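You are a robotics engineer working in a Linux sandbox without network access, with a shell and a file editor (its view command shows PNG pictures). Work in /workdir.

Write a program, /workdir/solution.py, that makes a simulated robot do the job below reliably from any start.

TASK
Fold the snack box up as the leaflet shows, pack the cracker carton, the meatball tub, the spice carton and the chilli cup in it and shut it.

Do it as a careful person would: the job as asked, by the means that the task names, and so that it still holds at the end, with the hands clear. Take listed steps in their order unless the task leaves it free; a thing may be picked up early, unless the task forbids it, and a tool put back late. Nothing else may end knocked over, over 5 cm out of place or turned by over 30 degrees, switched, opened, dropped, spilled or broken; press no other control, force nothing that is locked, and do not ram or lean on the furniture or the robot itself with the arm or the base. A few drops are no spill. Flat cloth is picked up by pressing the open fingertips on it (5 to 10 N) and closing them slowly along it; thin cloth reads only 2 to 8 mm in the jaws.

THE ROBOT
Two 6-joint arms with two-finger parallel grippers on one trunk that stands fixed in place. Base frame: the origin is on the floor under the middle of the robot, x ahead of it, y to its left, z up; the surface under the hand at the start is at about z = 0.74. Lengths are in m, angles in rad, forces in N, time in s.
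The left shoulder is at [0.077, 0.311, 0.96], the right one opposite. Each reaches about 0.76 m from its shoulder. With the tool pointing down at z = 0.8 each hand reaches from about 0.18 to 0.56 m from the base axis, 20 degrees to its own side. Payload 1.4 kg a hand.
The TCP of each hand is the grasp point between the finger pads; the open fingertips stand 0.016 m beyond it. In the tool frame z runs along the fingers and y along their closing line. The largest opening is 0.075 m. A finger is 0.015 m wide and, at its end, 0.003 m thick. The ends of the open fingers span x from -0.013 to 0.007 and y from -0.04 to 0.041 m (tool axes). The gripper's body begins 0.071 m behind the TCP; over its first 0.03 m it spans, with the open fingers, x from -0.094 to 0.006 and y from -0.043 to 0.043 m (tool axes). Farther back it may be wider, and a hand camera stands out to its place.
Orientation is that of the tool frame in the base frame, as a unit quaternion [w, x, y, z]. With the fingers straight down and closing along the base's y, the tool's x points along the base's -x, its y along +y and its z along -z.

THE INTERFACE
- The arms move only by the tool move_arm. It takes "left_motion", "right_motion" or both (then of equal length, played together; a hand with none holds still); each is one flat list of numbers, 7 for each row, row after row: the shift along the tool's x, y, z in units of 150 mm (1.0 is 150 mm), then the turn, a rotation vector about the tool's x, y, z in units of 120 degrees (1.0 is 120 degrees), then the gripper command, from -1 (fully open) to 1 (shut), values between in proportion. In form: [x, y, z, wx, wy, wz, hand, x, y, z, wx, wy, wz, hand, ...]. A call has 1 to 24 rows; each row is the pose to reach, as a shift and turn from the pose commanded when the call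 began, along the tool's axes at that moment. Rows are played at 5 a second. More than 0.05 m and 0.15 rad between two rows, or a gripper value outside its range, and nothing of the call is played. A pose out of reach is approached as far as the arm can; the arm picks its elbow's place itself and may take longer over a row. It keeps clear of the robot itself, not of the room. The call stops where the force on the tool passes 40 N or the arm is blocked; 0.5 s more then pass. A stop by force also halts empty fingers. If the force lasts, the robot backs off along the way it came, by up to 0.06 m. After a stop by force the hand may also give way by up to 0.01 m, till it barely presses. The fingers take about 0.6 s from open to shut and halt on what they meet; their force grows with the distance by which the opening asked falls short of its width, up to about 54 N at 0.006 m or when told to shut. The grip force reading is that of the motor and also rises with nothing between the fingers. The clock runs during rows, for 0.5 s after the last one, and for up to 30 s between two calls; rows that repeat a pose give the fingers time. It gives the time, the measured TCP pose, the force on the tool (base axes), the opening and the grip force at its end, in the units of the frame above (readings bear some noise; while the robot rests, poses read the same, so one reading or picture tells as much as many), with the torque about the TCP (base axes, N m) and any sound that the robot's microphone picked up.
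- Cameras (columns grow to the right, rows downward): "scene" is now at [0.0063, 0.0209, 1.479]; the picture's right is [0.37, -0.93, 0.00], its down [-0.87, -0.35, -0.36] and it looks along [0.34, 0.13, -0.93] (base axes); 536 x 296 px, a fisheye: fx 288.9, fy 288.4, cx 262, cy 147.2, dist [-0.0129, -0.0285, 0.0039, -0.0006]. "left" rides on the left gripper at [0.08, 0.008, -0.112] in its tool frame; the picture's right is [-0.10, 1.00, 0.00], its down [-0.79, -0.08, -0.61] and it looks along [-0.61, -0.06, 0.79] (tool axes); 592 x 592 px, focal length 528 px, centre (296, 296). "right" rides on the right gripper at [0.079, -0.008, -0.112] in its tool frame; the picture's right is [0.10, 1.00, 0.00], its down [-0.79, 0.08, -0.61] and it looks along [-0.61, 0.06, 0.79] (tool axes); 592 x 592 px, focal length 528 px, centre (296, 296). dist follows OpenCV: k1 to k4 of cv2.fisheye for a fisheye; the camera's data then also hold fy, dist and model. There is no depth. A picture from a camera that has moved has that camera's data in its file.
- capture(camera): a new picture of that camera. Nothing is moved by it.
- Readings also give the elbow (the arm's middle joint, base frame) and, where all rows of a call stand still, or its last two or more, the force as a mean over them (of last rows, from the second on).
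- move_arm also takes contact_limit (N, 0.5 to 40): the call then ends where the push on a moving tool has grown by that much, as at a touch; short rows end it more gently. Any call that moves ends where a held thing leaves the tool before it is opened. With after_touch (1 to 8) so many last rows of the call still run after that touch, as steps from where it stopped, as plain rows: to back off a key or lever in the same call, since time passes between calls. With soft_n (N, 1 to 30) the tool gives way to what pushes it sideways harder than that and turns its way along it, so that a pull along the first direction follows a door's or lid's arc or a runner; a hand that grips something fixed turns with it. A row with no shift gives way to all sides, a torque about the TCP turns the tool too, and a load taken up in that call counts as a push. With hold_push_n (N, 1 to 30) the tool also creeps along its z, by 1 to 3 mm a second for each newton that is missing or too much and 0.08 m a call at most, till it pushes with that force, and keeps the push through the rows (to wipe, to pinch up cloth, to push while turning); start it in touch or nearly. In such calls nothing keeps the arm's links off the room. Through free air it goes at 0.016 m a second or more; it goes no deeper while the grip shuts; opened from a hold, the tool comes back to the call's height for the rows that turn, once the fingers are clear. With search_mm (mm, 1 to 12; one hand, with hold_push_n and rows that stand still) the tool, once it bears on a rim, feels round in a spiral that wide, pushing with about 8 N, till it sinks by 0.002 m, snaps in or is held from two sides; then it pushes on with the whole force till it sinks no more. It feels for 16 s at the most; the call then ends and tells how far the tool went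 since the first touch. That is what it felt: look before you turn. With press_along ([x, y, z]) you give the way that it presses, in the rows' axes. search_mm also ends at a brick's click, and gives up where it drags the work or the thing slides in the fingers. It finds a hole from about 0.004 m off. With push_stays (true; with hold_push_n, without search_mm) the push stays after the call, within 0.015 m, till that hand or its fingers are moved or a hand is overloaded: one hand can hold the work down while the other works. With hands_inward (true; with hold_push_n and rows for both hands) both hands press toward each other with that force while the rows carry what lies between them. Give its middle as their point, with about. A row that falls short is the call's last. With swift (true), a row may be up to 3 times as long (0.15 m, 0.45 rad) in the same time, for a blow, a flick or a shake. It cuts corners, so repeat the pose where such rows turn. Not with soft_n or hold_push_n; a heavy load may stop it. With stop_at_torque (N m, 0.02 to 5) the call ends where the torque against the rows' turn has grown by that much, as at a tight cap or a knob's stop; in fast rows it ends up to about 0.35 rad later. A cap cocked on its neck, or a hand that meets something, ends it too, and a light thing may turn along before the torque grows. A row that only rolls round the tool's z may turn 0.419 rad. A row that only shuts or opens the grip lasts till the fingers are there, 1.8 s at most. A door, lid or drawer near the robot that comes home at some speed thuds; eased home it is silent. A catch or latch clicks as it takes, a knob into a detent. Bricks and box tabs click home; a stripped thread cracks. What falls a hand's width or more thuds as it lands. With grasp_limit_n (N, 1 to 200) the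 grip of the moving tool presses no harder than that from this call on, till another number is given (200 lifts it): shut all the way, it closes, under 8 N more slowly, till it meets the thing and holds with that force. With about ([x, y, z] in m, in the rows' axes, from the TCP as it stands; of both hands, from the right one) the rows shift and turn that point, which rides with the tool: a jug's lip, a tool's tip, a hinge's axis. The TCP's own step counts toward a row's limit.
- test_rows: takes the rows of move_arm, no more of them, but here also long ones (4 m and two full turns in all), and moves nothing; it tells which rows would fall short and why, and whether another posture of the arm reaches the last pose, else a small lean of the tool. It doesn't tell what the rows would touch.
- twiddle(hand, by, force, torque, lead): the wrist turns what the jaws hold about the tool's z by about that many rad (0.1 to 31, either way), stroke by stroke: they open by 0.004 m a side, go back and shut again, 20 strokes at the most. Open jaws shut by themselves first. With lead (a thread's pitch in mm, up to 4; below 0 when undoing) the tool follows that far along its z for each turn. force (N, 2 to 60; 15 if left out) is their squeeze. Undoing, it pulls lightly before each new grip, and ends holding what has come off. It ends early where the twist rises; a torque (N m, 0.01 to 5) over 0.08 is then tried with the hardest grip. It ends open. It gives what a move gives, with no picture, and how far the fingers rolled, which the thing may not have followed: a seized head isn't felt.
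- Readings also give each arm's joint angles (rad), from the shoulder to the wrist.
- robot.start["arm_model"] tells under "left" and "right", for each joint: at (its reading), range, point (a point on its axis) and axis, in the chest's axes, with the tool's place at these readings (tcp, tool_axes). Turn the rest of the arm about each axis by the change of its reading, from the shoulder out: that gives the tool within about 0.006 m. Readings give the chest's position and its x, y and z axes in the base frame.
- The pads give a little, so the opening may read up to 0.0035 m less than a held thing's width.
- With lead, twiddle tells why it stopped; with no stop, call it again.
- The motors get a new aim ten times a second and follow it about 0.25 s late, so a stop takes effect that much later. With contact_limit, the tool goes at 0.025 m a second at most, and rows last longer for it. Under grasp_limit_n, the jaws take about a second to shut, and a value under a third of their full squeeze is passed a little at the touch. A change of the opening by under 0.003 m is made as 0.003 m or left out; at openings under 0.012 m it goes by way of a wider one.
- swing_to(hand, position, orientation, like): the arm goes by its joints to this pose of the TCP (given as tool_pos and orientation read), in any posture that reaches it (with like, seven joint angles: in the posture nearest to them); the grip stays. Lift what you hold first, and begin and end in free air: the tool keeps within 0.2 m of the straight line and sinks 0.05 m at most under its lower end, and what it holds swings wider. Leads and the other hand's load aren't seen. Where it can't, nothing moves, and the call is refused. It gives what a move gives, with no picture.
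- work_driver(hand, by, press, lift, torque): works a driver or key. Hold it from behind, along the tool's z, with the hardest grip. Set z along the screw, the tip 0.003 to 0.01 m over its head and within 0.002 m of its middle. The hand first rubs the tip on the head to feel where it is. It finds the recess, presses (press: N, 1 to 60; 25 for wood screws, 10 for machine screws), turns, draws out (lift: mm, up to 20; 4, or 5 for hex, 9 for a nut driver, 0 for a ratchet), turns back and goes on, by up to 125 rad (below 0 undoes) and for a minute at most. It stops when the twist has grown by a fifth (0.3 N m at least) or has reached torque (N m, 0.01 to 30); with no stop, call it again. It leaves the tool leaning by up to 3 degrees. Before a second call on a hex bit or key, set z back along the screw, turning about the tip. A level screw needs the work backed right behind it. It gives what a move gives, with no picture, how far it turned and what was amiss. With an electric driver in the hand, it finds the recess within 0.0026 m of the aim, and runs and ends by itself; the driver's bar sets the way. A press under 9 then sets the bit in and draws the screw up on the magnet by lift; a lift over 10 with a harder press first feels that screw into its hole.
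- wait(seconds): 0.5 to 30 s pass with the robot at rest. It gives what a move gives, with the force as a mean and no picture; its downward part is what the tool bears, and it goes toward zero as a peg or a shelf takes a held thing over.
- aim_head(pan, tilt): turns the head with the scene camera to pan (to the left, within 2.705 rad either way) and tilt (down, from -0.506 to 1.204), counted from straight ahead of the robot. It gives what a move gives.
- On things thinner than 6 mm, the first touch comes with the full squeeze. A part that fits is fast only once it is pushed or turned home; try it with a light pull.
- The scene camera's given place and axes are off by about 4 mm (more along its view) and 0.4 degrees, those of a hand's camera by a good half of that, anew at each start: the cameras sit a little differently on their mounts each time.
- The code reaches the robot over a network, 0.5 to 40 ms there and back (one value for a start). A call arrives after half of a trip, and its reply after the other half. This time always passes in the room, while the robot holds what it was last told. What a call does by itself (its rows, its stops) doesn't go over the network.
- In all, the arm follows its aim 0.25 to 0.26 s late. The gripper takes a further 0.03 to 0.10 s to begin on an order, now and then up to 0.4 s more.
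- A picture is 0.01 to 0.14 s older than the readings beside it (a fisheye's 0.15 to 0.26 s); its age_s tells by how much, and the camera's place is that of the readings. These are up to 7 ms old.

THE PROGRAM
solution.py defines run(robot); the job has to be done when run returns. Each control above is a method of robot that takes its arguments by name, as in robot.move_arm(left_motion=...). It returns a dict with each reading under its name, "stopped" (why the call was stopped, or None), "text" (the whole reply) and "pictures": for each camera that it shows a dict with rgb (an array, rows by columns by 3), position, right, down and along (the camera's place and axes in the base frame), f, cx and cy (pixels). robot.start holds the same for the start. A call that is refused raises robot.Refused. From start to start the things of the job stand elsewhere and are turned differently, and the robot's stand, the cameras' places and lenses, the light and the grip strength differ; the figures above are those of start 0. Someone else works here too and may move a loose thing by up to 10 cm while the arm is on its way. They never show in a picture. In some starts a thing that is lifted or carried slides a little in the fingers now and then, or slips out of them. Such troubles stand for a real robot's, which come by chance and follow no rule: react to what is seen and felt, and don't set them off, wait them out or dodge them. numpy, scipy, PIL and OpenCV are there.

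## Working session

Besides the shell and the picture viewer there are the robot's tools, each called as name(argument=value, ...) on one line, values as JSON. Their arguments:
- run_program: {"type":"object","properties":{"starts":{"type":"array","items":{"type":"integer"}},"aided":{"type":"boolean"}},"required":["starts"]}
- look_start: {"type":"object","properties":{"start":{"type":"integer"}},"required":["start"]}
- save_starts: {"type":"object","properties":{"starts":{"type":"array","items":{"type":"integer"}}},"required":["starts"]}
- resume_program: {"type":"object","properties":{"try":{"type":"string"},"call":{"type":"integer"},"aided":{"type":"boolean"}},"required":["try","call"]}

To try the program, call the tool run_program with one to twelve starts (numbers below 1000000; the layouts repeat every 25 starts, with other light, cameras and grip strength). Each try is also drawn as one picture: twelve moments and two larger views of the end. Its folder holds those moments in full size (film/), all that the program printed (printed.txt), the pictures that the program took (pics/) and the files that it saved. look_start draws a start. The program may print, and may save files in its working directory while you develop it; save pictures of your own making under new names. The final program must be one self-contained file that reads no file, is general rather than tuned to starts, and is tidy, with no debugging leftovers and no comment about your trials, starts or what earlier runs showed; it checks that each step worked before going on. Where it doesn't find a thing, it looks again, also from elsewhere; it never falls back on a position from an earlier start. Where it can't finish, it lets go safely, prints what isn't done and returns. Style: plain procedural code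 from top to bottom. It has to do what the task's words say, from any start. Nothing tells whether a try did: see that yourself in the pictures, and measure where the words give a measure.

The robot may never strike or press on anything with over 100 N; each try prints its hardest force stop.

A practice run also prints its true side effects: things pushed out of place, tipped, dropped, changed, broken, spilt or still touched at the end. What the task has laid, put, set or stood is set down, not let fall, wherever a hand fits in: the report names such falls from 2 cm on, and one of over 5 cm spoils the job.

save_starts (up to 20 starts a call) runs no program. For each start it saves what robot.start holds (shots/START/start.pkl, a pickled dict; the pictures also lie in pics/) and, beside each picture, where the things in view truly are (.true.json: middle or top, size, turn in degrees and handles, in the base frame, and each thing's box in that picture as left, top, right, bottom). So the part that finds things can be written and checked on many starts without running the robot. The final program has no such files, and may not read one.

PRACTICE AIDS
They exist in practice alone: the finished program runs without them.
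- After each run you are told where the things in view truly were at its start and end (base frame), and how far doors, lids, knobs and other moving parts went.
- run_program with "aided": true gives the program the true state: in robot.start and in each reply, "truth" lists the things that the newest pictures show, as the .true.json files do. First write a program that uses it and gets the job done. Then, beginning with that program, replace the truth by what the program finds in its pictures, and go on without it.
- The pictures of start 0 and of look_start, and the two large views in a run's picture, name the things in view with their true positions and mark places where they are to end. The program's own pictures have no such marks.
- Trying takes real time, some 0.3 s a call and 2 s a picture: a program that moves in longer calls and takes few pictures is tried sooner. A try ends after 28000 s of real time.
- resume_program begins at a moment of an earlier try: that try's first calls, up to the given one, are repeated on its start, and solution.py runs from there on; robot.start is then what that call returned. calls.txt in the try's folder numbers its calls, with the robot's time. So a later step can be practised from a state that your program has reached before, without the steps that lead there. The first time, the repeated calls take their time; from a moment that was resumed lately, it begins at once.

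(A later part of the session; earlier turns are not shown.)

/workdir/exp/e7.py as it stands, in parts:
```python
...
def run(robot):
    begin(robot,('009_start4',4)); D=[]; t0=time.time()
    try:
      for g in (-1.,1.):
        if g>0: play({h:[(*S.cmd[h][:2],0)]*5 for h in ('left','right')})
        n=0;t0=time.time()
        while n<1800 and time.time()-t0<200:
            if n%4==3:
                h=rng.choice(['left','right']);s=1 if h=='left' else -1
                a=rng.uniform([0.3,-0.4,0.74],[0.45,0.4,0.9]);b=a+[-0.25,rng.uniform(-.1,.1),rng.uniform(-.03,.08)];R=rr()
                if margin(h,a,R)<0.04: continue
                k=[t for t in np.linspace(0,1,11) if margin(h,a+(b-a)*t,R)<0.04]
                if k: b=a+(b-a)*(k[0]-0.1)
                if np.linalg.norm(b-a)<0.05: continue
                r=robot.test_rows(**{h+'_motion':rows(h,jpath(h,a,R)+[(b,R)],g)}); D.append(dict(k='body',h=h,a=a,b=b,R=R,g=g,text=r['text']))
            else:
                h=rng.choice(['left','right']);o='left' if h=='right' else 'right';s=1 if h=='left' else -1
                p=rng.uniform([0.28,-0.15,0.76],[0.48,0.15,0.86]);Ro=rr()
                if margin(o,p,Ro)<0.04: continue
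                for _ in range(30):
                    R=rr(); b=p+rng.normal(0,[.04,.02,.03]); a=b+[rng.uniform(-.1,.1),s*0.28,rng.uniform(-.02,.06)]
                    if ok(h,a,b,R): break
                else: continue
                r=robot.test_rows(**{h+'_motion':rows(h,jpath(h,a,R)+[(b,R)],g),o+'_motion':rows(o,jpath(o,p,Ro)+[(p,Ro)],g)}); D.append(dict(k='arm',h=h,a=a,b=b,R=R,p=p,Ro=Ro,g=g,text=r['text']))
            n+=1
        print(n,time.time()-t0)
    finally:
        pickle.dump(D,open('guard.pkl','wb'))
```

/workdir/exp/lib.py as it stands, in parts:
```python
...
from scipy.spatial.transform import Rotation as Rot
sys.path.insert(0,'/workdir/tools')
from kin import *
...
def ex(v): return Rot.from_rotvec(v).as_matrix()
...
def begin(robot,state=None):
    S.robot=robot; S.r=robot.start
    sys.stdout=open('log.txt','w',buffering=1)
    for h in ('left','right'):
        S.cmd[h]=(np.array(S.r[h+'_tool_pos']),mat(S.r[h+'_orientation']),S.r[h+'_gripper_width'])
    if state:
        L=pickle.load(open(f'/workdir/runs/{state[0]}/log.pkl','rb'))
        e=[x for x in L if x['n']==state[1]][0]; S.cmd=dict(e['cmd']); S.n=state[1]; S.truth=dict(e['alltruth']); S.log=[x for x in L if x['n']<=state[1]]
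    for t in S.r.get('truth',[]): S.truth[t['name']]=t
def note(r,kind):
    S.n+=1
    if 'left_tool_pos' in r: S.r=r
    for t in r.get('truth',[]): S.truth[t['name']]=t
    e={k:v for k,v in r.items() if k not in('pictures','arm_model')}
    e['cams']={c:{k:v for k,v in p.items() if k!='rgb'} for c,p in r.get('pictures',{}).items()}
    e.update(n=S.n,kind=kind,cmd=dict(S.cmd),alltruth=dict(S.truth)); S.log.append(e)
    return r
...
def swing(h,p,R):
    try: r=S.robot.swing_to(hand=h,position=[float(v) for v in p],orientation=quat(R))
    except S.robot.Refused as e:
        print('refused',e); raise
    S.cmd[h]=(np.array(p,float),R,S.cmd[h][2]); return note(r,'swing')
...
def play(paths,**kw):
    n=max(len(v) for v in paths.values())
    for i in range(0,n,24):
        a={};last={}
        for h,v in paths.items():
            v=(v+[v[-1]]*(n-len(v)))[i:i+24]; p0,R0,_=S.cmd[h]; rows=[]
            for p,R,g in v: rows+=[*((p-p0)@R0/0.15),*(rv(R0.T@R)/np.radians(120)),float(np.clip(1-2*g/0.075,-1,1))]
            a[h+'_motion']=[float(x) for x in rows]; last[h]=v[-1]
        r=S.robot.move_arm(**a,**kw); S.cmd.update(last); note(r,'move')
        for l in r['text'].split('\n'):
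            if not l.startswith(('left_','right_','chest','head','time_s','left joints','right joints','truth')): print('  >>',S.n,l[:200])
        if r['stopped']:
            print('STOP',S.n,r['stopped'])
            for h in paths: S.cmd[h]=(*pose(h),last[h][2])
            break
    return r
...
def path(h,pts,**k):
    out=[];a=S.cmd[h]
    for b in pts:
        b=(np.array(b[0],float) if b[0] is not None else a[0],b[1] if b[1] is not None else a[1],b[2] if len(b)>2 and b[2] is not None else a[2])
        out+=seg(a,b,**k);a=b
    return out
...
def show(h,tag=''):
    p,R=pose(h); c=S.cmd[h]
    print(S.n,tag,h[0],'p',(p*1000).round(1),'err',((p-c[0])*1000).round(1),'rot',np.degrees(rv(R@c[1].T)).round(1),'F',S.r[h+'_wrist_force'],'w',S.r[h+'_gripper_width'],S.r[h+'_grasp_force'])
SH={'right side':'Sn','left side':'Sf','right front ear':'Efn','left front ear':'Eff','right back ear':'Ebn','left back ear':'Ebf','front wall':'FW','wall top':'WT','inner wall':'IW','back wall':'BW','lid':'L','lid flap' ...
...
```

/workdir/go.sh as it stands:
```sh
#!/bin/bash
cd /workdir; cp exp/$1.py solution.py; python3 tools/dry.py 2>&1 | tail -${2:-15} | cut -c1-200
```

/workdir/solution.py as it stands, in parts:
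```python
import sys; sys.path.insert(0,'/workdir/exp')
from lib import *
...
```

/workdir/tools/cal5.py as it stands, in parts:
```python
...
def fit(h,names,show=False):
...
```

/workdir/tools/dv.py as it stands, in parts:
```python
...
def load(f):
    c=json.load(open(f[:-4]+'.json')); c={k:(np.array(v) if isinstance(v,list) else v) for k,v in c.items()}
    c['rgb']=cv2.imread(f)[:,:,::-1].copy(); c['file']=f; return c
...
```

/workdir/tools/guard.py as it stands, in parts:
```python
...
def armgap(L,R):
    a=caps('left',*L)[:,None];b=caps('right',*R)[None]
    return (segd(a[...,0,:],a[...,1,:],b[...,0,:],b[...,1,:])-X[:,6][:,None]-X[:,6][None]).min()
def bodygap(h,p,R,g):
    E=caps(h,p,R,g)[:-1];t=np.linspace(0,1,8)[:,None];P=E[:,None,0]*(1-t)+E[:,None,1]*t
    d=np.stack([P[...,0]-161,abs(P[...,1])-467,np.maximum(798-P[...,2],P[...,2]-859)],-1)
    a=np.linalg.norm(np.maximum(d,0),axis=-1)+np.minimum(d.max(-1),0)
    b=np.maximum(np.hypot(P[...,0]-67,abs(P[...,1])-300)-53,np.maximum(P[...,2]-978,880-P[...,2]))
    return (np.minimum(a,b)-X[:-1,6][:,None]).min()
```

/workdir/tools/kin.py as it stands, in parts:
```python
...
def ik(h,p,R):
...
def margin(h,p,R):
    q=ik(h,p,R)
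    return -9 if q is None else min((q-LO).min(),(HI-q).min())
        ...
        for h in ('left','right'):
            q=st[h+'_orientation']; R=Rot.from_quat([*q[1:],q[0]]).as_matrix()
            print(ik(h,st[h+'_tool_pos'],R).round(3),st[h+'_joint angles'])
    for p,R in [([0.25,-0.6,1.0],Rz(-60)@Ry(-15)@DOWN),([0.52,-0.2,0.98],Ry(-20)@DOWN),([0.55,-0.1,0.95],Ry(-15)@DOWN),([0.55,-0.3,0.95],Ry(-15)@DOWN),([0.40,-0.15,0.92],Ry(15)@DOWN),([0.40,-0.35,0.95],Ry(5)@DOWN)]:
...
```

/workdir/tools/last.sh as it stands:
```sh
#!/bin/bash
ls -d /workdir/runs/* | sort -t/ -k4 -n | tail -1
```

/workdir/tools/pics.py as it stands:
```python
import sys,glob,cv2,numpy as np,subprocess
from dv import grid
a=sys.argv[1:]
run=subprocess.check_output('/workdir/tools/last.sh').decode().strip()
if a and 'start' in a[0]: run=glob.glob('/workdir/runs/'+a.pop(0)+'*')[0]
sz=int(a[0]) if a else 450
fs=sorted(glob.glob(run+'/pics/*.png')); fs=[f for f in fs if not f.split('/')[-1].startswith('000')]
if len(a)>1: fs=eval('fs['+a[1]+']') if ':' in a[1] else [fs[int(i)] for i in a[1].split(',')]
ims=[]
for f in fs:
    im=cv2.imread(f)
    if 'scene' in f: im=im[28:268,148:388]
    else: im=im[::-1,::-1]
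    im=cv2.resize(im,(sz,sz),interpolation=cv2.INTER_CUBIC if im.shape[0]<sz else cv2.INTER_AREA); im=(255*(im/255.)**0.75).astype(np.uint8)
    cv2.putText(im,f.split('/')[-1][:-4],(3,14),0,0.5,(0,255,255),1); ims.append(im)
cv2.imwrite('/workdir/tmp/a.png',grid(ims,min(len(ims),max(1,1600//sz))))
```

```bash
cd /workdir; cat > tools/t.py <<'E'
from dv import *
L=pickle.load(open('runs/025_start4/log.pkl','rb')); T=L[-1]['alltruth']
for n,t in T.items():
    print(n,{k:v for k,v in t.items() if k not in('name','box','moves','axis')})
E
python3 tools/t.py | cut -c1-230; ls pics runs/002_start1/pics runs/004_start4/pics | head -60
```

```text
snack box {'centre': [0.392, -0.187, 0.741], 'size': [0.183, 0.163, 0.003], 'yaw': -180.0, 'tilt': 0, 'foot_top_z': [0.74, 0.743]}
cracker carton {'centre': [0.344, 0.103, 0.761], 'size': [0.066, 0.044, 0.024], 'yaw': 144.0, 'tilt': 0, 'foot_top_z': [0.749, 0.773]}
snack box inside {'top': [0.392, -0.189, 0.743], 'size': [0.156, 0.126], 'yaw': -180.0}
meatball tub {'centre': [0.513, 0.233, 0.762], 'size': [0.056, 0.056, 0.026], 'yaw': 144.0, 'tilt': 0, 'foot_top_z': [0.749, 0.775]}
spice carton {'centre': [0.437, 0.128, 0.76], 'size': [0.052, 0.036, 0.022], 'yaw': 144.0, 'tilt': 0, 'foot_top_z': [0.749, 0.771]}
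chilli cup {'centre': [0.414, 0.225, 0.761], 'size': [0.044, 0.044, 0.024], 'yaw': 144.0, 'tilt': 0, 'foot_top_z': [0.749, 0.773]}
snack box right front ear {'centre': [0.275, -0.08, 0.741], 'handles': [[0.279, -0.057, 0.741]], 'pivot': [0.275, -0.109, 0.741], 'now': -0.0, 'shut_open': [90.0, 0.0]}
snack box right side {'centre': [0.275, -0.187, 0.741], 'pivot': [0.3, -0.187, 0.741], 'now': 0.0, 'shut_open': [90.0, 0.0]}
goods board {'centre': [0.426, 0.173, 0.746], 'size': [0.17, 0.3, 0.012], 'yaw': 144.0, 'tilt': 0, 'foot_top_z': [0.74, 0.752]}
snack box front wall {'centre': [0.391, -0.081, 0.741], 'pivot': [0.391, -0.105, 0.741], 'now': -0.0, 'shut_open': [90.0, 0.0]}
snack box wall top {'centre': [0.391, -0.053, 0.741], 'pivot': [0.391, -0.056, 0.741], 'now': -0.0, 'shut_open': [90.0, 0.0]}
snack box inner wall {'centre': [0.391, -0.025, 0.741], 'handles': [[0.391, -0.009, 0.741]], 'pivot': [0.391, -0.049, 0.741], 'now': -0.0, 'shut_open': [90.0, 0.0]}
snack box right back ear {'centre': [0.276, -0.293, 0.741], 'handles': [[0.28, -0.314, 0.741]], 'pivot': [0.275, -0.265, 0.741], 'now': 0.0, 'shut_open': [90.0, 0.0]}
snack box back wall {'centre': [0.392, -0.293, 0.741], 'pivot': [0.392, -0.268, 0.741], 'now': -0.0, 'shut_open': [90.0, 0.0]}
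snack box left front ear {'centre': [0.507, -0.079, 0.741], 'handles': [[0.497, -0.056, 0.741]], 'pivot': [0.508, -0.108, 0.741], 'now': -0.0, 'shut_open': [90.0, 0.0]}
snack box left side {'centre': [0.508, -0.186, 0.741], 'pivot': [0.483, -0.187, 0.741], 'now': 0.0, 'shut_open': [90.0, 0.0]}
snack box left back ear {'centre': [0.508, -0.292, 0.741], 'handles': [[0.498, -0.313, 0.741]], 'pivot': [0.509, -0.265, 0.741], 'now': 0.0, 'shut_open': [90.0, 0.0]}
snack box right lid wing {'centre': [0.287, -0.398, 0.741], 'handles': [[0.272, -0.409, 0.741]], 'pivot': [0.305, -0.395, 0.741], 'now': 0.0, 'shut_open': [90.0, 0.0]}
snack box lid flap {'centre': [0.393, -0.491, 0.741], 'handles': [[0.393, -0.503, 0.741]], 'pivot': [0.393, -0.47, 0.741], 'now': 0.0, 'shut_open': [90.0, 0.0]}
snack box lid {'centre': [0.392, -0.394, 0.741], 'pivot': [0.392, -0.317, 0.741], 'now': 0.0, 'shut_open': [90.0, 0.0]}
snack box left lid wing {'centre': [0.498, -0.397, 0.741], 'handles': [[0.512, -0.408, 0.741]], 'pivot': [0.479, -0.394, 0.741], 'now': 0.0, 'shut_open': [90.0, 0.0]}
snack box leaflet {'centre': [0.692, -0.283, 0.873], 'size': [0.42, 0.193, 0.265], 'yaw': -102.0, 'tilt': 0, 'foot_top_z': [0.74, 1.005]}
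pics:

runs/002_start1/pics:
000_left.json
000_left.png
000_right.json
000_right.png
000_scene.json
000_scene.png

runs/004_start4/pics:
000_left.json
000_left.png
000_right.json
000_right.png
000_scene.json
000_scene.png
```

```bash
cd /workdir; for r in 005 006 007 008 009; do ls runs/${r}_start4/pics/*.png | xargs -n1 basename | tr '\n' ' '; echo; done; cd tools; python3 pics.py 005_start 400
```

```text
000_left.png 000_right.png 000_scene.png 004_scene.png 006_right.png 008_right.png 010_right.png 013_right.png 015_right.png 017_right.png 019_right.png 
006_scene.png 008_right.png 013_right.png 015_right.png 018_right.png 
000_left.png 000_right.png 000_scene.png 004_scene.png 006_right.png 009_right.png 011_right.png 014_right.png 017_right.png 019_right.png 022_right.png 024_right.png 026_right.png 029_right.png 031_right.png 034_right.png 036_right.png 038_right.png 041_right.png 043_right.png 045_right.png 048_right.png 050_right.png 052_right.png 055_right.png 057_right.png 059_right.png 062_right.png 064_right.png 067_right.png 069_right.png 072_right.png 074_right.png 076_right.png 080_left.png 083_left.png 085_left.png 088_left.png 090_left.png 093_left.png 095_left.png 098_left.png 100_left.png 103_left.png 105_left.png 107_left.png 109_left.png 112_left.png 114_left.png 116_left.png 
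000_left.png 000_right.png 000_scene.png 006_left.png 008_left.png 011_left.png 013_left.png 017_left.png 019_left.png 022_left.png 024_right.png 026_right.png 029_right.png 031_right.png 
000_left.png 000_right.png 000_scene.png 004_scene.png 023_right.png 031_right.png 040_right.png 041_scene.png 042_left.png 
```

View /workdir/tmp/a.png

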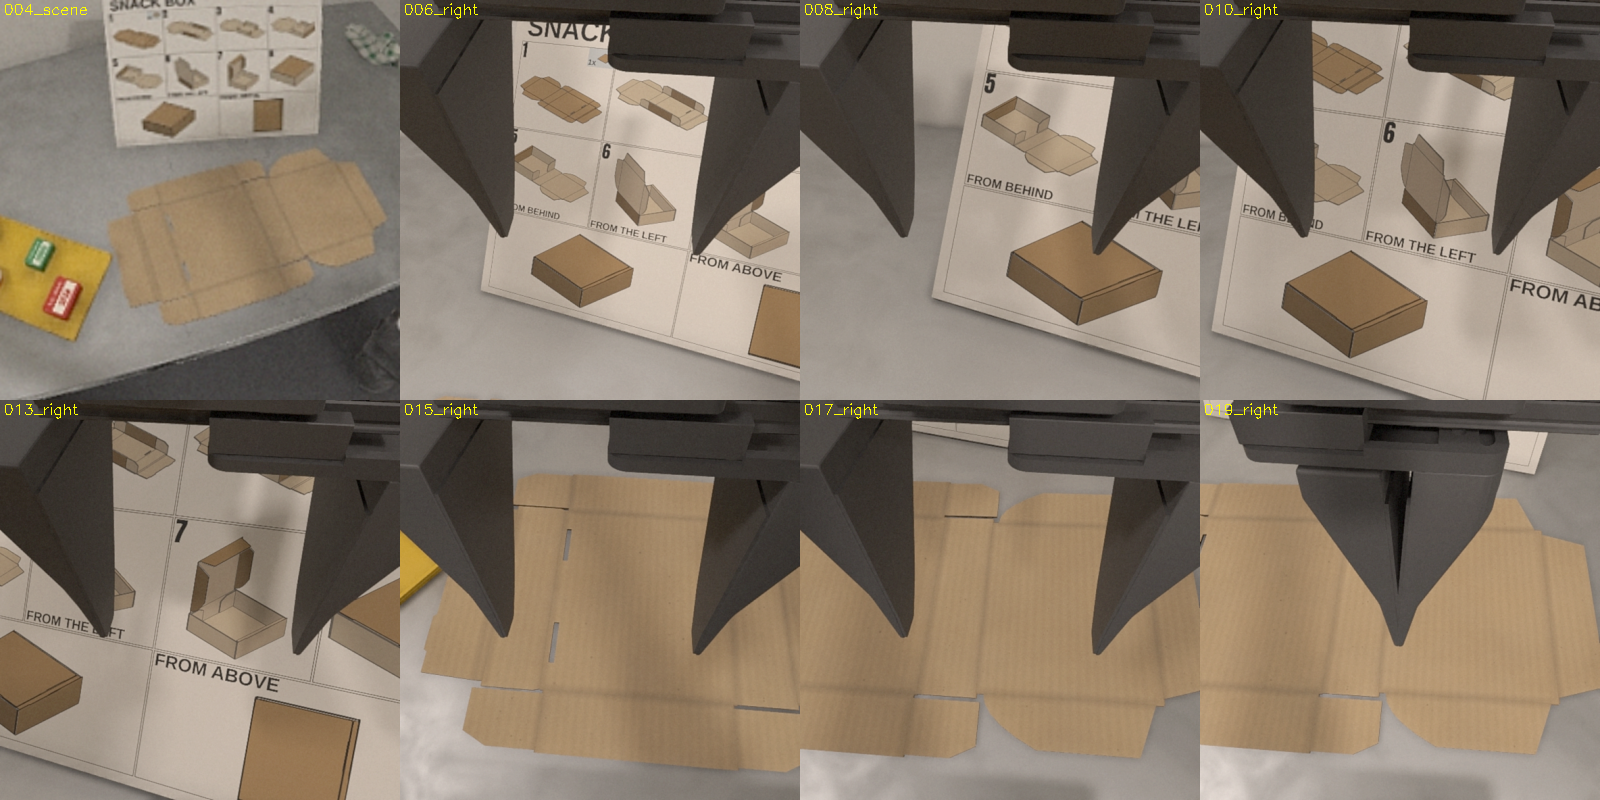

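```bash
mkdir -p /workdir/src && cd /workdir && cat > src/a_arm.py <<'E'
"""Fold the snack box as its leaflet shows, pack the four goods in it and shut it.

Lengths are in mm, angles in degrees (joint angles in rad), forces in N.
The box frame has its origin under the middle of the box's base, y toward the front wall and z up.
"""
import cv2
import numpy as np
from scipy.spatial.transform import Rotation

HANDS = ("left", "right")
S = {}  # the robot, its last readings and all that has been measured so far

# ------------------------------------------------------------------ frames

X, Y, Z = np.eye(3)


def vec(*values):
    return np.array(values, float)


def unit(v):
    return v / np.maximum(np.linalg.norm(v, axis=-1, keepdims=True), 1e-9)


def spin(rotvec):
    return cv2.Rodrigues(np.array(rotvec, float))[0]


def unspin(matrix):
    return Rotation.from_matrix(matrix).as_rotvec()


def rot(axis, degrees):
    return spin(np.radians(degrees) * np.asarray(axis, float))


def heading(degrees):
    return vec(np.cos(np.radians(degrees)), np.sin(np.radians(degrees)), 0)


def bearing(v):
    return np.degrees(np.arctan2(v[1], v[0]))


def wrap(degrees, period=360):
    return (degrees + period / 2) % period - period / 2


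# ------------------------------------------------------------------ arm model

SIDE = {"left": 1, "right": -1}
JOINT_LOW = vec(-2.583, -1.535, 0.035, -1.535, 0.035, -2.059)
JOINT_HIGH = vec(3.019, 2.059, 3.054, 1.535, 3.106, 2.059)
JOINT_POINTS = vec([60, 0, -40.9], [80, 0, 0], [80, 0, 264], [325, 0, 324], [399, 0, 324], [434.4, 0, 324])
LINK_MASS = vec(0, 1.47, 0.98, 0.47, 0.40, 0.6)
LINK_MIDDLE = vec([60, 0, 0], [80, 0, 130], [200, 0, 320], [380, 0, 375], [400, 0, 324], [480, 0, 315])
STIFFNESS = vec(80, 80, 80, 10, 10, 10)  # N m per rad
USUAL_LAG = np.radians([0.2, 0.65, 0.45, 0.45, 0.45, 0.4])  # by which friction holds a joint back
DOWN = np.diag([-1.0, 1, -1])
FINGER_END = 16  # beyond the TCP
OPEN = 75


def shoulder(hand):
    return vec(60, 300 * SIDE[hand], 960)


def links(hand, q):
    """Joint points, joint axes, link frames, TCP and tool axes at these joint angles."""
    s = SIDE[hand]
    turn, shift = np.eye(3), vec(0, 300 * s, 960)
    points, axes, frames = [], [], []
    for point, axis, angle in zip(JOINT_POINTS, (-s * Z, Y, Y, Y, s * Z, -s * X), q - vec(0, 0, 1, 0, 1, 0) * np.pi / 2):
        points.append(turn @ point + shift)
        axes.append(turn @ axis)
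        turn = turn @ spin(axis * angle)
        shift = points[-1] - turn @ point
        frames.append((turn, shift))
    return np.array(points), np.array(axes), frames, turn @ vec(565.4, 0, 280) + shift, turn @ rot(Y, 90)


def joints_at(hand, tcp, axes):
    """Joint angles for a tool pose; the elbow comes out straight where the pose is too far away."""
    s = SIDE[hand]
    wrist = tcp - axes @ vec(44, 0, 166.4) - shoulder(hand)
    yaw = np.arctan2(wrist[1], wrist[0])
    local = spin(-yaw * Z) @ axes
    sway = np.arcsin(np.clip(local[1, 2], -1, 1))
    pitch = (np.arctan2(-local[2, 2], local[0, 2]) + np.pi / 2) % (2 * np.pi) - np.pi / 2
    out, up = np.hypot(*wrist[:2]) - 20 - 74 * np.cos(pitch), wrist[2] + 74 * np.sin(pitch)
    far, upper, fore = np.hypot(out, up), 264, np.hypot(245, 60)
    elbow = np.pi - np.arccos(np.clip((upper**2 + fore**2 - far**2) / (2 * upper * fore), -1, 1)) + np.arctan2(60, 245)
    lift = np.arctan2(out, up) - np.arccos(np.clip((upper**2 + far**2 - fore**2) / (2 * upper * far), -1, 1))
    rest = (spin(pitch * Y) @ spin(sway * Z)).T @ local
    roll = np.arctan2(rest[2, 1], rest[1, 1])
    return vec(-s * yaw, lift, elbow, pitch - lift - elbow + np.pi / 2, np.pi / 2 + s * sway, -s * roll)


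def weight_torques(hand, q):
    points, axes, frames, _, _ = links(hand, q)
    middles = np.array([turn @ middle + shift for (turn, shift), middle in zip(frames, LINK_MIDDLE)])
    return vec(*[axes[j] @ np.cross(LINK_MASS[j:] @ (middles[j:] - points[j]), -0.00981 * Z) for j in range(6)])


def true_pose(hand, q, errors=None):
    """Where the tool truly is. errors: joint offsets, joint flex, the base's shift and turn."""
    e = S["errors"][hand] if errors is None else errors
    tcp, axes = links(hand, q + e[0:6] + e[6:12] * weight_torques(hand, q))[3:]
    tilt = spin(e[15:18])
    return shoulder(hand) + tilt @ (tcp - shoulder(hand)) + e[12:15], tilt @ axes


def true_joints(hand, tcp, axes):
    """The joint readings at which the tool truly has this pose."""
    e = S["errors"][hand]
    back = spin(-e[15:18])
    q = joints_at(hand, shoulder(hand) + back @ (tcp - e[12:15] - shoulder(hand)), back @ axes) - e[0:6]
    return q - e[6:12] * weight_torques(hand, q)


# ------------------------------------------------------------------ moving
#
# An aim tells where a fingertip is to be: the middle between the fingertips (finger 0), or the
# inner edge of the one on the tool's +y or -y side (finger 1 or -1), and with what force it pushes.


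def aim(tip, axes, width=0, finger=0, force=(0, 0, 0)):
    return {"tip": np.array(tip, float), "axes": axes, "width": width, "finger": finger, "force": np.array(force, float)}


def tip_offset(width, finger):
    return vec(0, finger * width / 2, FINGER_END)


def tcp_of(goal):
    return goal["tip"] - goal["axes"] @ tip_offset(goal["width"], goal["finger"])


def joints_for(hand, goal):
    return true_joints(hand, tcp_of(goal), goal["axes"])


def spare(hand, goal):
    """How far (rad) the arm stays from its limits at this aim."""
    q = joints_for(hand, goal)
    return min((q - JOINT_LOW).min(), (JOINT_HIGH - q).min(), (q[2] - 0.4) / 2)


def read_pose(hand):
    w, *xyz = S["reply"][hand + "_orientation"]
    return 1000 * vec(*S["reply"][hand + "_tool_pos"]), Rotation.from_quat([*xyz, w]).as_matrix()


def read_joints(hand):
    return joints_at(hand, *read_pose(hand))


def read_width(hand):
    return 1000 * S["reply"][hand + "_gripper_width"]


def read_tip(hand, finger=0):
    tcp, axes = true_pose(hand, read_joints(hand))
    return tcp + axes @ tip_offset(read_width(hand), finger)


def leverage(hand, q, width, finger):
    """Joint torques per newton at the fingertip."""
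    points, axes, _, tcp, tool = links(hand, q)
    return np.cross(axes, tcp + tool @ tip_offset(width, finger) - points) / 1000


def read_push(hand, finger=0):
    """The force that the fingertip exerts, from how far the soft joints trail their command."""
    q, trust = read_joints(hand), vec(1, 0.7, 1, 8, 8, 8)
    torques = STIFFNESS * (joints_at(hand, *S["sent"][hand]) - q)
    return np.linalg.lstsq(leverage(hand, q, read_width(hand), finger) * trust[:, None], torques * trust, rcond=None)[0]


def call(name, **arguments):
    reply = getattr(S["robot"], name)(**arguments)
    if "left_tool_pos" in reply:
        S["reply"] = reply
    return reply


def adopt(hand, width):
    """Take the pose at which the arm stands as its command."""
    S["sent"][hand] = read_pose(hand)
    tcp, axes = true_pose(hand, read_joints(hand))
    S["aim"][hand] = aim(tcp + FINGER_END * axes[:, 2], axes, width)


def steps(start, goals, step, turn):
    """The aims from start through the goals, at most step and turn apart."""
    way = []
    for goal in goals:
        first = tcp_of(start) + start["axes"] @ tip_offset(start["width"], goal["finger"])
        about = unspin(start["axes"].T @ goal["axes"])
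        far = max(np.linalg.norm(goal["tip"] - first), np.linalg.norm(tcp_of(goal) - tcp_of(start)))
        pushed = np.linalg.norm(goal["force"] - start["force"])
        count = int(np.ceil(max(far / step, np.degrees(np.linalg.norm(about)) / turn, pushed / 5, 0.01) - 1e-3))
        for t in np.arange(1, count + 1) / count:
            way.append(aim(first + t * (goal["tip"] - first), start["axes"] @ spin(t * about),
                           start["width"] + t * (goal["width"] - start["width"]), goal["finger"],
                           start["force"] + t * (goal["force"] - start["force"])))
        start = goal
    return way


def commands(hand, way):
    """Tool poses to command along the way, led on by what friction and the wanted force take from the joints."""
    poses, before = [], read_joints(hand)
    for goal in way:
        q = joints_for(hand, goal)
        S["sense"][hand] = np.clip(S["sense"][hand] + (q - before) / vec(1, 1, 1, 2, 2, 2) / 0.0006, -1, 1)
        load = leverage(hand, q, goal["width"], goal["finger"]) @ goal["force"] / STIFFNESS
        poses.append(links(hand, q + S["sense"][hand] * S["lag"][hand] + load)[3:])
        before = q
    return poses


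def move(hand, goals, step=25, turn=5.5, rest=0, **options):
    """Take the hand through these aims. Returns why it was stopped, or None."""
    way = steps(S["aim"][hand], goals, step, turn)
    way += way[-1:] * rest
    rows, last = [], S["sent"][hand]
    for goal, pose in zip(way, commands(hand, way)):
        about = unspin(last[1].T @ pose[1])
        count = int(max(np.linalg.norm(pose[0] - last[0]) / 48, np.linalg.norm(about) / 0.145)) + 1
        rows += [(last[0] + t * (pose[0] - last[0]), last[1] @ spin(t * about), goal) for t in np.arange(1, count + 1) / count]
        last = pose
    for first in range(0, len(rows), 24):
        origin, frame = S["sent"][hand]
        motion = []
        for tcp, axes, goal in rows[first:first + 24]:
            motion += [*((tcp - origin) @ frame / 150), *(unspin(frame.T @ axes) / np.radians(120)),
                       np.clip(1 - 2 * goal["width"] / OPEN, -1, 1)]
        reply = call("move_arm", **{hand + "_motion": [float(v) for v in motion]}, **options)
        S["sent"][hand], S["aim"][hand] = (tcp, axes), goal
        if reply["stopped"]:
            adopt(hand, goal["width"])
            return reply["stopped"]
    return None


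def settle(hand, within=1.0, tries=3):
    """Bring a free hand closer to its aim than its friction lets a single move."""
    goal = S["aim"][hand]
    for _ in range(tries):
        tcp, axes = true_pose(hand, read_joints(hand))
        if np.linalg.norm(tcp - tcp_of(goal)) < within:
            return
        move(hand, [goal])


def swing(hand, goal):
    """Go to the aim by the joints, through free air; the grip stays."""
    tcp, axes = links(hand, joints_for(hand, goal))[3:]
    x, y, z, w = Rotation.from_matrix(axes).as_quat()
    call("swing_to", hand=hand, position=(tcp / 1000).tolist(), orientation=[float(w), float(x), float(y), float(z)])
    S["sent"][hand] = tcp, axes
    S["aim"][hand] = aim(tcp_of(goal) + FINGER_END * goal["axes"][:, 2], goal["axes"], S["aim"][hand]["width"])


def lean(toward, by, roll=0):
    """Tool axes with the gripper's body leant toward a bearing; at roll 0 the +y finger is on that side."""
    return rot(Z, toward) @ rot(Y, by) @ rot(Z, roll - 90) @ DOWN


def begin(robot):
    S.update(robot=robot, reply=robot.start, sent={}, aim={})
    S["errors"] = {hand: np.zeros(24) for hand in HANDS}
    S["lag"] = {hand: USUAL_LAG.copy() for hand in HANDS}
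    S["sense"] = {hand: np.zeros(6) for hand in HANDS}
    for hand in HANDS:
        adopt(hand, OPEN)
E
cat > tools/mkcal.py <<'E'
from cal5 import *
out={}
for h in('right','left'):
    U,E,x=fit(h,'off flex bt br ct cr'.split())
    out[h]=np.r_[x[:6]*.03,0,x[6:11]*.02,x[11:14]*10,x[14:17]*.02,x[17:20]*3,x[20:23]*.005]
    print(out[h])
pickle.dump(out,open('tmp/err4.pkl','wb'))
E
python3 tools/mkcal.py
cat > exp/dev.py <<'E'
"""dev harness: loads src/*.py into one namespace, logs calls, saves state after every call so a run can be resumed"""
import sys,glob,pickle,copy,traceback,time,os
for _f in sorted(glob.glob('/workdir/src/*.py')): exec(compile(open(_f).read(),_f,'exec'),globals())
np.set_printoptions(precision=1,suppress=True,linewidth=200)
D={'n':0,'log':[],'truth':{},'marks':{}}
SH={'right side':'Sn','left side':'Sf','right front ear':'Efn','left front ear':'Eff','right back ear':'Ebn','left back ear':'Ebf','front wall':'FW','wall top':'WT','inner wall':'IW','back wall':'BW','lid':'L','lid flap':'LF','right lid wing':'Wn','left lid wing':'Wf'}
_call=call
def call(name,**a):
    r=_call(name,**a)
    if name!='test_rows': D['n']+=1
    for t in r.get('truth',[]): D['truth'][t['name']]=dict(t,n=D['n'])
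    e={k:v for k,v in r.items() if k not in('pictures','arm_model','truth','text')}; e.update(n=D['n'],name=name,truth=dict(D['truth']),args=a,sent0=dict(S['sent']))
    D['log'].append(e)
    if name in('move_arm','swing_to','wait'):
        for l in r['text'].split('\n'):
            if l and not l.startswith(('left_','right_','chest','head','time_s','left joints','right joints','truth')): print('  >>',D['n'],l[:160])
    return r
def mark(tag=''):
    """a resumable moment"""
    D['marks'][D['n']]=copy.deepcopy(({k:v for k,v in S.items() if k not in('robot','reply')},{k:v for k,v in S['reply'].items() if k not in('pictures','text','truth')},D['truth'])); print('MARK',D['n'],tag,'t=%.0f'%S['reply']['time_s'])
def start(robot,at=None):
    sys.stdout=open('log.txt','w',buffering=1); D.update(n=0,log=[],truth={},marks={})
    if at is None: begin(robot)
    else:
        D['marks']={k:v for k,v in pickle.load(open(glob.glob(f'/workdir/runs/{at[0]}*')[0]+'/marks.pkl','rb')).items() if k<=at[1]}
        s,r,t=copy.deepcopy(D['marks'][at[1]]); S.update(s); S.update(robot=robot,reply=robot.start if 'left_tool_pos' in robot.start else r); D.update(n=at[1],truth=t)
    for t in robot.start.get('truth',[]): D['truth'][t['name']]=dict(t,n=D['n'])
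def finish():
    if sys.exc_info()[0]: print(traceback.format_exc()[-900:])
    mark('end'); pickle.dump(D['marks'],open('marks.pkl','wb')); pickle.dump(D['log'],open('log.pkl','wb'))
def true_angles(): return {v:D['truth']['snack box '+k]['now'] for k,v in SH.items() if 'snack box '+k in D['truth']}
def true_box():
    b=D['truth']['snack box']; return vec(b['centre'][0]*1000,b['centre'][1]*1000,740),wrap(b['yaw']-180)
def angles():
    b=D['truth'].get('snack box'); T=D['truth']
    return ' '.join(f"{v}={T['snack box '+k]['now']:.0f}{'' if T['snack box '+k]['n']==D['n'] else '?'}" for k,v in SH.items() if 'snack box '+k in T and abs(T['snack box '+k]['now'])>0.5)+(f" box {b['centre'][0]*1000:.0f} {b['centre'][1]*1000:.0f} {b['centre'][2]*1000-741:.0f} y{wrap(b['yaw']-180):.0f} t{b['tilt']}" if b else '')
def rep(h,tag='',finger=0):
    o,y=S.get('box',(vec(0,0,740),0)); B=rot(Z,y)
    print(D['n'],tag,h[0],'tip',(read_tip(h,finger)-o)@B,'F',read_push(h,finger)@B,'w %.1f'%read_width(h),S['reply'][h+'_grasp_force'],'|',angles())
def cap(c): return call('capture',camera=c)
E
cat > exp/f1.py <<'E'
import sys; sys.path.insert(0,'/workdir/exp')
from dev import *
def run(robot):
    start(robot); rng=np.random.default_rng(0); out=[]
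    try:
        S['errors']=pickle.load(open('/workdir/tmp/err4.pkl','rb'))
        swing('left',aim([250,500,980],lean(225,15,90),75)); swing('right',aim([200,-600,980],lean(115,15,90),75))
        call('aim_head',pan=-0.4,tilt=1.1); mark('parked')
        for h,c,az in(('right',[390,-300,860],180),('left',[380,0,860],135)):
            swing(h,aim(c,lean(az,20,90)))
            for i in range(8):
                g=aim(c+rng.uniform(-1,1,3)*[50,50,30],lean(az+rng.uniform(-30,30),rng.uniform(15,35),90+rng.uniform(-30,30)),75)
                for k in range(3):
                    q0=read_joints(h); move(h,[g],step=25 if i%2 else 10); q=read_joints(h)
                    out.append((h,i,k,q0,q,joints_at(h,*S['sent'][h]),joints_for(h,g)))
                    print(h[0],i,k,'err',read_tip(h)-g['tip'],'moved',*['%6.2f'%a for a in np.degrees(q-q0)],'lag',*['%5.2f'%a for a in np.degrees(out[-1][5]-q)])
            swing(h,aim([250,500,980],lean(225,15,90),75) if h=='left' else aim([200,-600,980],lean(115,15,90),75))
        pickle.dump(out,open('lag.pkl','wb'))
    finally: finish()
E
cat > tools/dry.py <<'E'
"""kinematic dry run of solution.py with the guard model"""
import sys,os,re,runpy,pickle,traceback,glob
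sys.path[:0]=['/workdir/tools','/workdir/exp']
from kin import *
from guard import armgap,bodygap
def mat(q): return Rot.from_quat([q[1],q[2],q[3],q[0]]).as_matrix()
def quat(R): q=Rot.from_matrix(R).as_quat(); return [q[3],*q[:3]]
rv=lambda R:Rot.from_matrix(R).as_rotvec(); ex=lambda v:Rot.from_rotvec(v).as_matrix()
src=open('/workdir/solution.py').read(); m=re.search(r"start\(robot,\('(\w+)',(\d+)\)",src)
class R:
    class Refused(Exception): pass
    def __init__(s):
        if m:
            st,r,t=pickle.load(open(glob.glob(f'/workdir/runs/{m[1]}*')[0]+'/marks.pkl','rb'))[int(m[2])]; s.n=int(m[2]); s.t=list(t.values())
            s.c={h:(st['sent'][h][0]/1000,st['sent'][h][1],st['aim'][h]['width']/1000) for h in('left','right')}
        else:
            r=pickle.load(open('/workdir/shots/4/start.pkl','rb')); s.n=0; s.t=list(pickle.load(open('/workdir/runs/025_start4/log.pkl','rb'))[-1]['alltruth'].values())
            s.c={h:(np.array(r[h+'_tool_pos']),mat(r[h+'_orientation']),.075) for h in('left','right')}
        s.start=s.rep(); s.n-=1
    def rep(s):
        r=dict(stopped=None,text='',truth=s.t,pictures={},time_s=0); s.n+=1
        for h,(p,M,g) in s.c.items(): r.update({h+'_tool_pos':p,h+'_orientation':quat(M),h+'_gripper_width':max(g,0),h+'_grasp_force':0,h+'_wrist_force':[0,0,0]})
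        return r
    def check(s,hs):
        for h in hs:
            q=ik(h,*s.c[h][:2])
            if q is None or margin(h,*s.c[h][:2])<0 or q[2]<0.3: return f'{h} unreachable {s.c[h][0].round(3)} q={q if q is None else q.round(2)}'
            if bodygap(h,*s.c[h])<4: return f'{h} body {bodygap(h,*s.c[h]):.0f}'
        if armgap(s.c['left'],s.c['right'])<4: return f"arms {armgap(s.c['left'],s.c['right']):.0f}"
    def warn(s,w):
        if w: print('call',s.n+1,[f'{f.name}:{f.lineno}' for f in traceback.extract_stack() if f.filename.endswith('solution.py') or ('/src/' in f.filename and 'a_arm' not in f.filename)],w,file=sys.stderr)
    def move_arm(s,**k):
        hs=[h for h in s.c if h+'_motion' in k]; c0=dict(s.c); W=[]
        for i in range(len(k[hs[0]+'_motion'])//7):
            for h in hs:
                r=np.array(k[h+'_motion'][7*i:7*i+7]); p,M,_=c0[h]; new=(p+M@r[:3]*0.15,M@ex(r[3:6]*np.radians(120)),(1-r[6])*0.0375)
                w=rv(s.c[h][1].T@new[1]); f=3 if k.get('swift') else 1
                if np.linalg.norm(new[0]-s.c[h][0])>0.05*f or np.linalg.norm(w)>0.15*f: W.append(f'row {i} too long')
                s.c[h]=new
            try: w=s.check(hs)
            except TypeError: w='other unreachable'
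            if w: W.append(f'row {i} {w}')
        s.warn(W and (W[0]+' .. '+W[-1] if len(W)>1 else W[0])); return s.rep()
    def swing_to(s,hand,position,orientation,**k):
        s.c[hand]=(np.array(position),mat(orientation),s.c[hand][2]); s.warn(s.check([hand])); return s.rep()
    def __getattr__(s,a): return lambda **k: s.rep()
os.makedirs('/workdir/tmp/dry',exist_ok=True); os.chdir('/workdir/tmp/dry')
runpy.run_path('/workdir/solution.py')['run'](R())
E
./go.sh f1; head -5 tmp/dry/log.txt; python3 -c "
from dev import *" 2>/dev/null; cat tools/last.sh
```

```text
r 44 off flex bt br ct cr | chi 0.96 tcp mm [0.6 0.7 0.5] deg [0.18 0.15 0.16]
[-0.003  0.006 -0.004  0.051 -0.016  0.011  0.    -0.     0.003  0.007  0.022 -0.001 15.19  -2.254 -1.901 -0.002 -0.009 -0.001 -1.352  0.318  2.693 -0.001  0.003  0.   ]
l 34 off flex bt br ct cr | chi 1.35 tcp mm [1.  1.  0.5] deg [0.23 0.11 0.17]
[-0.011  0.01  -0.015  0.042 -0.054  0.007  0.     0.     0.001  0.012  0.008 -0.016  7.451  2.823 -1.456  0.006 -0.008  0.005 -1.124  0.68  -0.574 -0.    -0.003 -0.   ]
call 41 ['run:14'] row 0 left unreachable [0.3 0.  0.9] q=[0.6 0.1 2.4 0.2 1.4 3. ]
call 42 ['run:14'] row 0 left unreachable [0.3 0.  0.9] q=[0.6 0.1 2.4 0.2 1.4 3.1]
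call 43 ['run:14'] row 0 left unreachable [0.4 0.  0.9] q=[0.7 0.1 2.4 0.2 1.4 3.1] .. row 4 left unreachable [0.4 0.  0.9] q=[ 0.7  0.1  2.4  0.2  1.6 -2.8]
call 44 ['run:14'] row 0 left unreachable [0.4 0.  0.9] q=[ 0.7  0.1  2.4  0.1  1.5 -2.8]
call 45 ['run:14'] row 0 left unreachable [0.4 0.  0.9] q=[ 0.7  0.1  2.4  0.2  1.6 -2.8]
call 46 ['run:14'] row 0 left unreachable [0.4 0.  0.9] q=[ 0.7  0.2  2.2  0.2  1.6 -2.8] .. row 2 left unreachable [ 0.4 -0.   0.9] q=[ 0.7  0.3  2.   0.3  1.6 -2.9]
call 47 ['run:14'] row 0 left unreachable [ 0.4 -0.   0.9] q=[ 0.7  0.3  2.   0.3  1.6 -2.9]
call 48 ['run:14'] row 0 left unreachable [ 0.4 -0.   0.9] q=[ 0.7  0.3  2.   0.3  1.6 -2.9]
call 49 ['run:14'] row 0 left unreachable [ 0.4 -0.   0.9] q=[ 0.8  0.3  2.   0.4  1.6 -2.8] .. row 6 left unreachable [0.4 0.  0.9] q=[ 0.9  0.2  2.   0.6  1.8 -2.4]
call 50 ['run:14'] row 0 left unreachable [0.4 0.  0.9] q=[ 0.9  0.2  2.   0.6  1.8 -2.4]
call 51 ['run:14'] row 0 left unreachable [0.4 0.  0.9] q=[ 0.9  0.2  2.   0.6  1.8 -2.4]
call 52 ['run:14'] row 0 left unreachable [0.4 0.  0.9] q=[ 0.9  0.2  2.1  0.4  1.8 -2.4] .. row 3 left unreachable [0.4 0.  0.9] q=[ 0.8  0.3  2.3 -0.1  1.8 -2.3]
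call 53 ['run:14'] row 0 left unreachable [0.4 0.  0.9] q=[ 0.8  0.3  2.3 -0.1  1.8 -2.4]
call 54 ['run:14'] row 0 left unreachable [0.4 0.  0.9] q=[ 0.8  0.3  2.3 -0.1  1.8 -2.3]
call 55 ['run:17'] left unreachable [0.2 0.5 1. ] q=[-0.8 -0.4  2.2  1.1  1.6  3.1]
MARK 3 parked t=0
r 0 0 err [-2.9 -0.9 -4.2] moved   6.66   8.72   9.16 -23.29  18.16 -352.99 lag -0.00  0.00 -0.00 -0.00 -0.00  0.00
r 0 1 err [2.6 0.8 4.1] moved  -0.40  -1.30  -0.90   0.90  -0.90  -0.80 lag -0.00  0.00  0.00 -0.00 -0.00 -0.00
r 0 2 err [-2.9 -0.9 -4.2] moved   0.40   1.30   0.90  -0.90   0.90   0.80 lag -0.00  0.00 -0.00 -0.00 -0.00  0.00
r 1 0 err [2.1 0.4 5.3] moved -10.64 -10.32  -2.84   9.92 -33.64  -3.74 lag -0.00  0.00  0.00 -0.00  0.00  0.00
#!/bin/bash
ls -d /workdir/runs/* | sort -t/ -k4 -n | tail -1
```

```bash
cd /workdir; sed -i 's/,15,90)/,15,-90)/g; s/,20,90)/,20,-90)/; s/,90+rng/,-90+rng/' exp/f1.py; ./go.sh f1
```

```text
(no output)
```

run_program(starts=[4], aided=true)

```text
start 4: the program ran to its end; ended at 64 s after 55 calls; force stops 0; side effects: none; picture: runs/026_start4/film.png
truly, at the start (base frame, m): snack box middle [0.392, -0.187, 0.741], turned -180.0 degrees; cracker carton middle [0.344, 0.103, 0.761], turned 144.0 degrees; snack box inside top [0.392, -0.189, 0.743], turned -180.0 degrees; meatball tub middle [0.513, 0.233, 0.762], turned 144.0 degrees; spice carton middle [0.437, 0.128, 0.76], turned 144.0 degrees; chilli cup middle [0.414, 0.225, 0.761], turned 144.0 degrees; snack box right front ear middle [0.275, -0.08, 0.741], turned to -0.0 degrees (shut 90.0, open 0.0); snack box right side middle [0.275, -0.187, 0.741], turned to 0.0 degrees (shut 90.0, open 0.0); goods board middle [0.426, 0.173, 0.746], turned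 144.0 degrees; snack box front wall middle [0.391, -0.081, 0.741], turned to -0.0 degrees (shut 90.0, open 0.0); snack box wall top middle [0.391, -0.053, 0.741], turned to -0.0 degrees (shut 90.0, open 0.0); snack box inner wall middle [0.391, -0.025, 0.741], turned to -0.0 degrees (shut 90.0, open 0.0); snack box right back ear middle [0.276, -0.293, 0.741], turned to 0.0 degrees (shut 90.0, open 0.0); snack box back wall middle [0.392, -0.293, 0.741], turned to -0.0 degrees (shut 90.0, open 0.0); snack box left front ear middle [0.507, -0.079, 0.741], turned to -0.0 degrees (shut 90.0, open 0.0); snack box left side middle [0.508, -0.186, 0.741], turned to 0.0 degrees (shut 90.0, open 0.0)
truly, at the end (base frame, m): snack box middle [0.392, -0.187, 0.741], turned -180.0 degrees; cracker carton middle [0.344, 0.103, 0.761], turned 144.0 degrees; snack box inside top [0.392, -0.189, 0.743], turned -180.0 degrees; meatball tub middle [0.513, 0.233, 0.762], turned 144.0 degrees; spice carton middle [0.437, 0.128, 0.76], turned 144.0 degrees; chilli cup middle [0.414, 0.225, 0.761], turned 144.0 degrees; snack box right lid wing middle [0.287, -0.398, 0.741], turned to 0.0 degrees (shut 90.0, open 0.0); snack box lid flap middle [0.393, -0.491, 0.741], turned to 0.0 degrees (shut 90.0, open 0.0); snack box lid middle [0.392, -0.394, 0.741], turned to 0.0 degrees (shut 90.0, open 0.0); snack box right back ear middle [0.276, -0.293, 0.741], turned to 0.0 degrees (shut 90.0, open 0.0); snack box back wall middle [0.392, -0.293, 0.741], turned to -0.0 degrees (shut 90.0, open 0.0); snack box left lid wing middle [0.498, -0.397, 0.741], turned to 0.0 degrees (shut 90.0, open 0.0); goods board middle [0.426, 0.173, 0.746], turned 144.0 degrees
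truly, parts that move: snack box right front ear turns from 90 (shut) to 0 (open) degrees: -0 at the start, -0 to -0 on the way, -0 at the end; snack box right side turns from 90 (shut) to 0 (open) degrees: 0 at the start, 0 to 0 on the way, 0 at the end; snack box front wall turns from 90 (shut) to 0 (open) degrees: -0 at the start, -0 to -0 on the way, -0 at the end; snack box wall top turns from 90 (shut) to 0 (open) degrees: -0 at the start, -0 to -0 on the way, -0 at the end; snack box inner wall turns from 90 (shut) to 0 (open) degrees: -0 at the start, -0 to -0 on the way, -0 at the end; snack box right back ear turns from 90 (shut) to 0 (open) degrees: 0 at the start, 0 to 0 on the way, 0 at the end; snack box back wall turns from 90 (shut) to 0 (open) degrees: -0 at the start, -0 to -0 on the way, -0 at the end; snack box left front ear turns from 90 (shut) to 0 (open) degrees: -0 at the start, -0 to -0 on the way, -0 at the end
```

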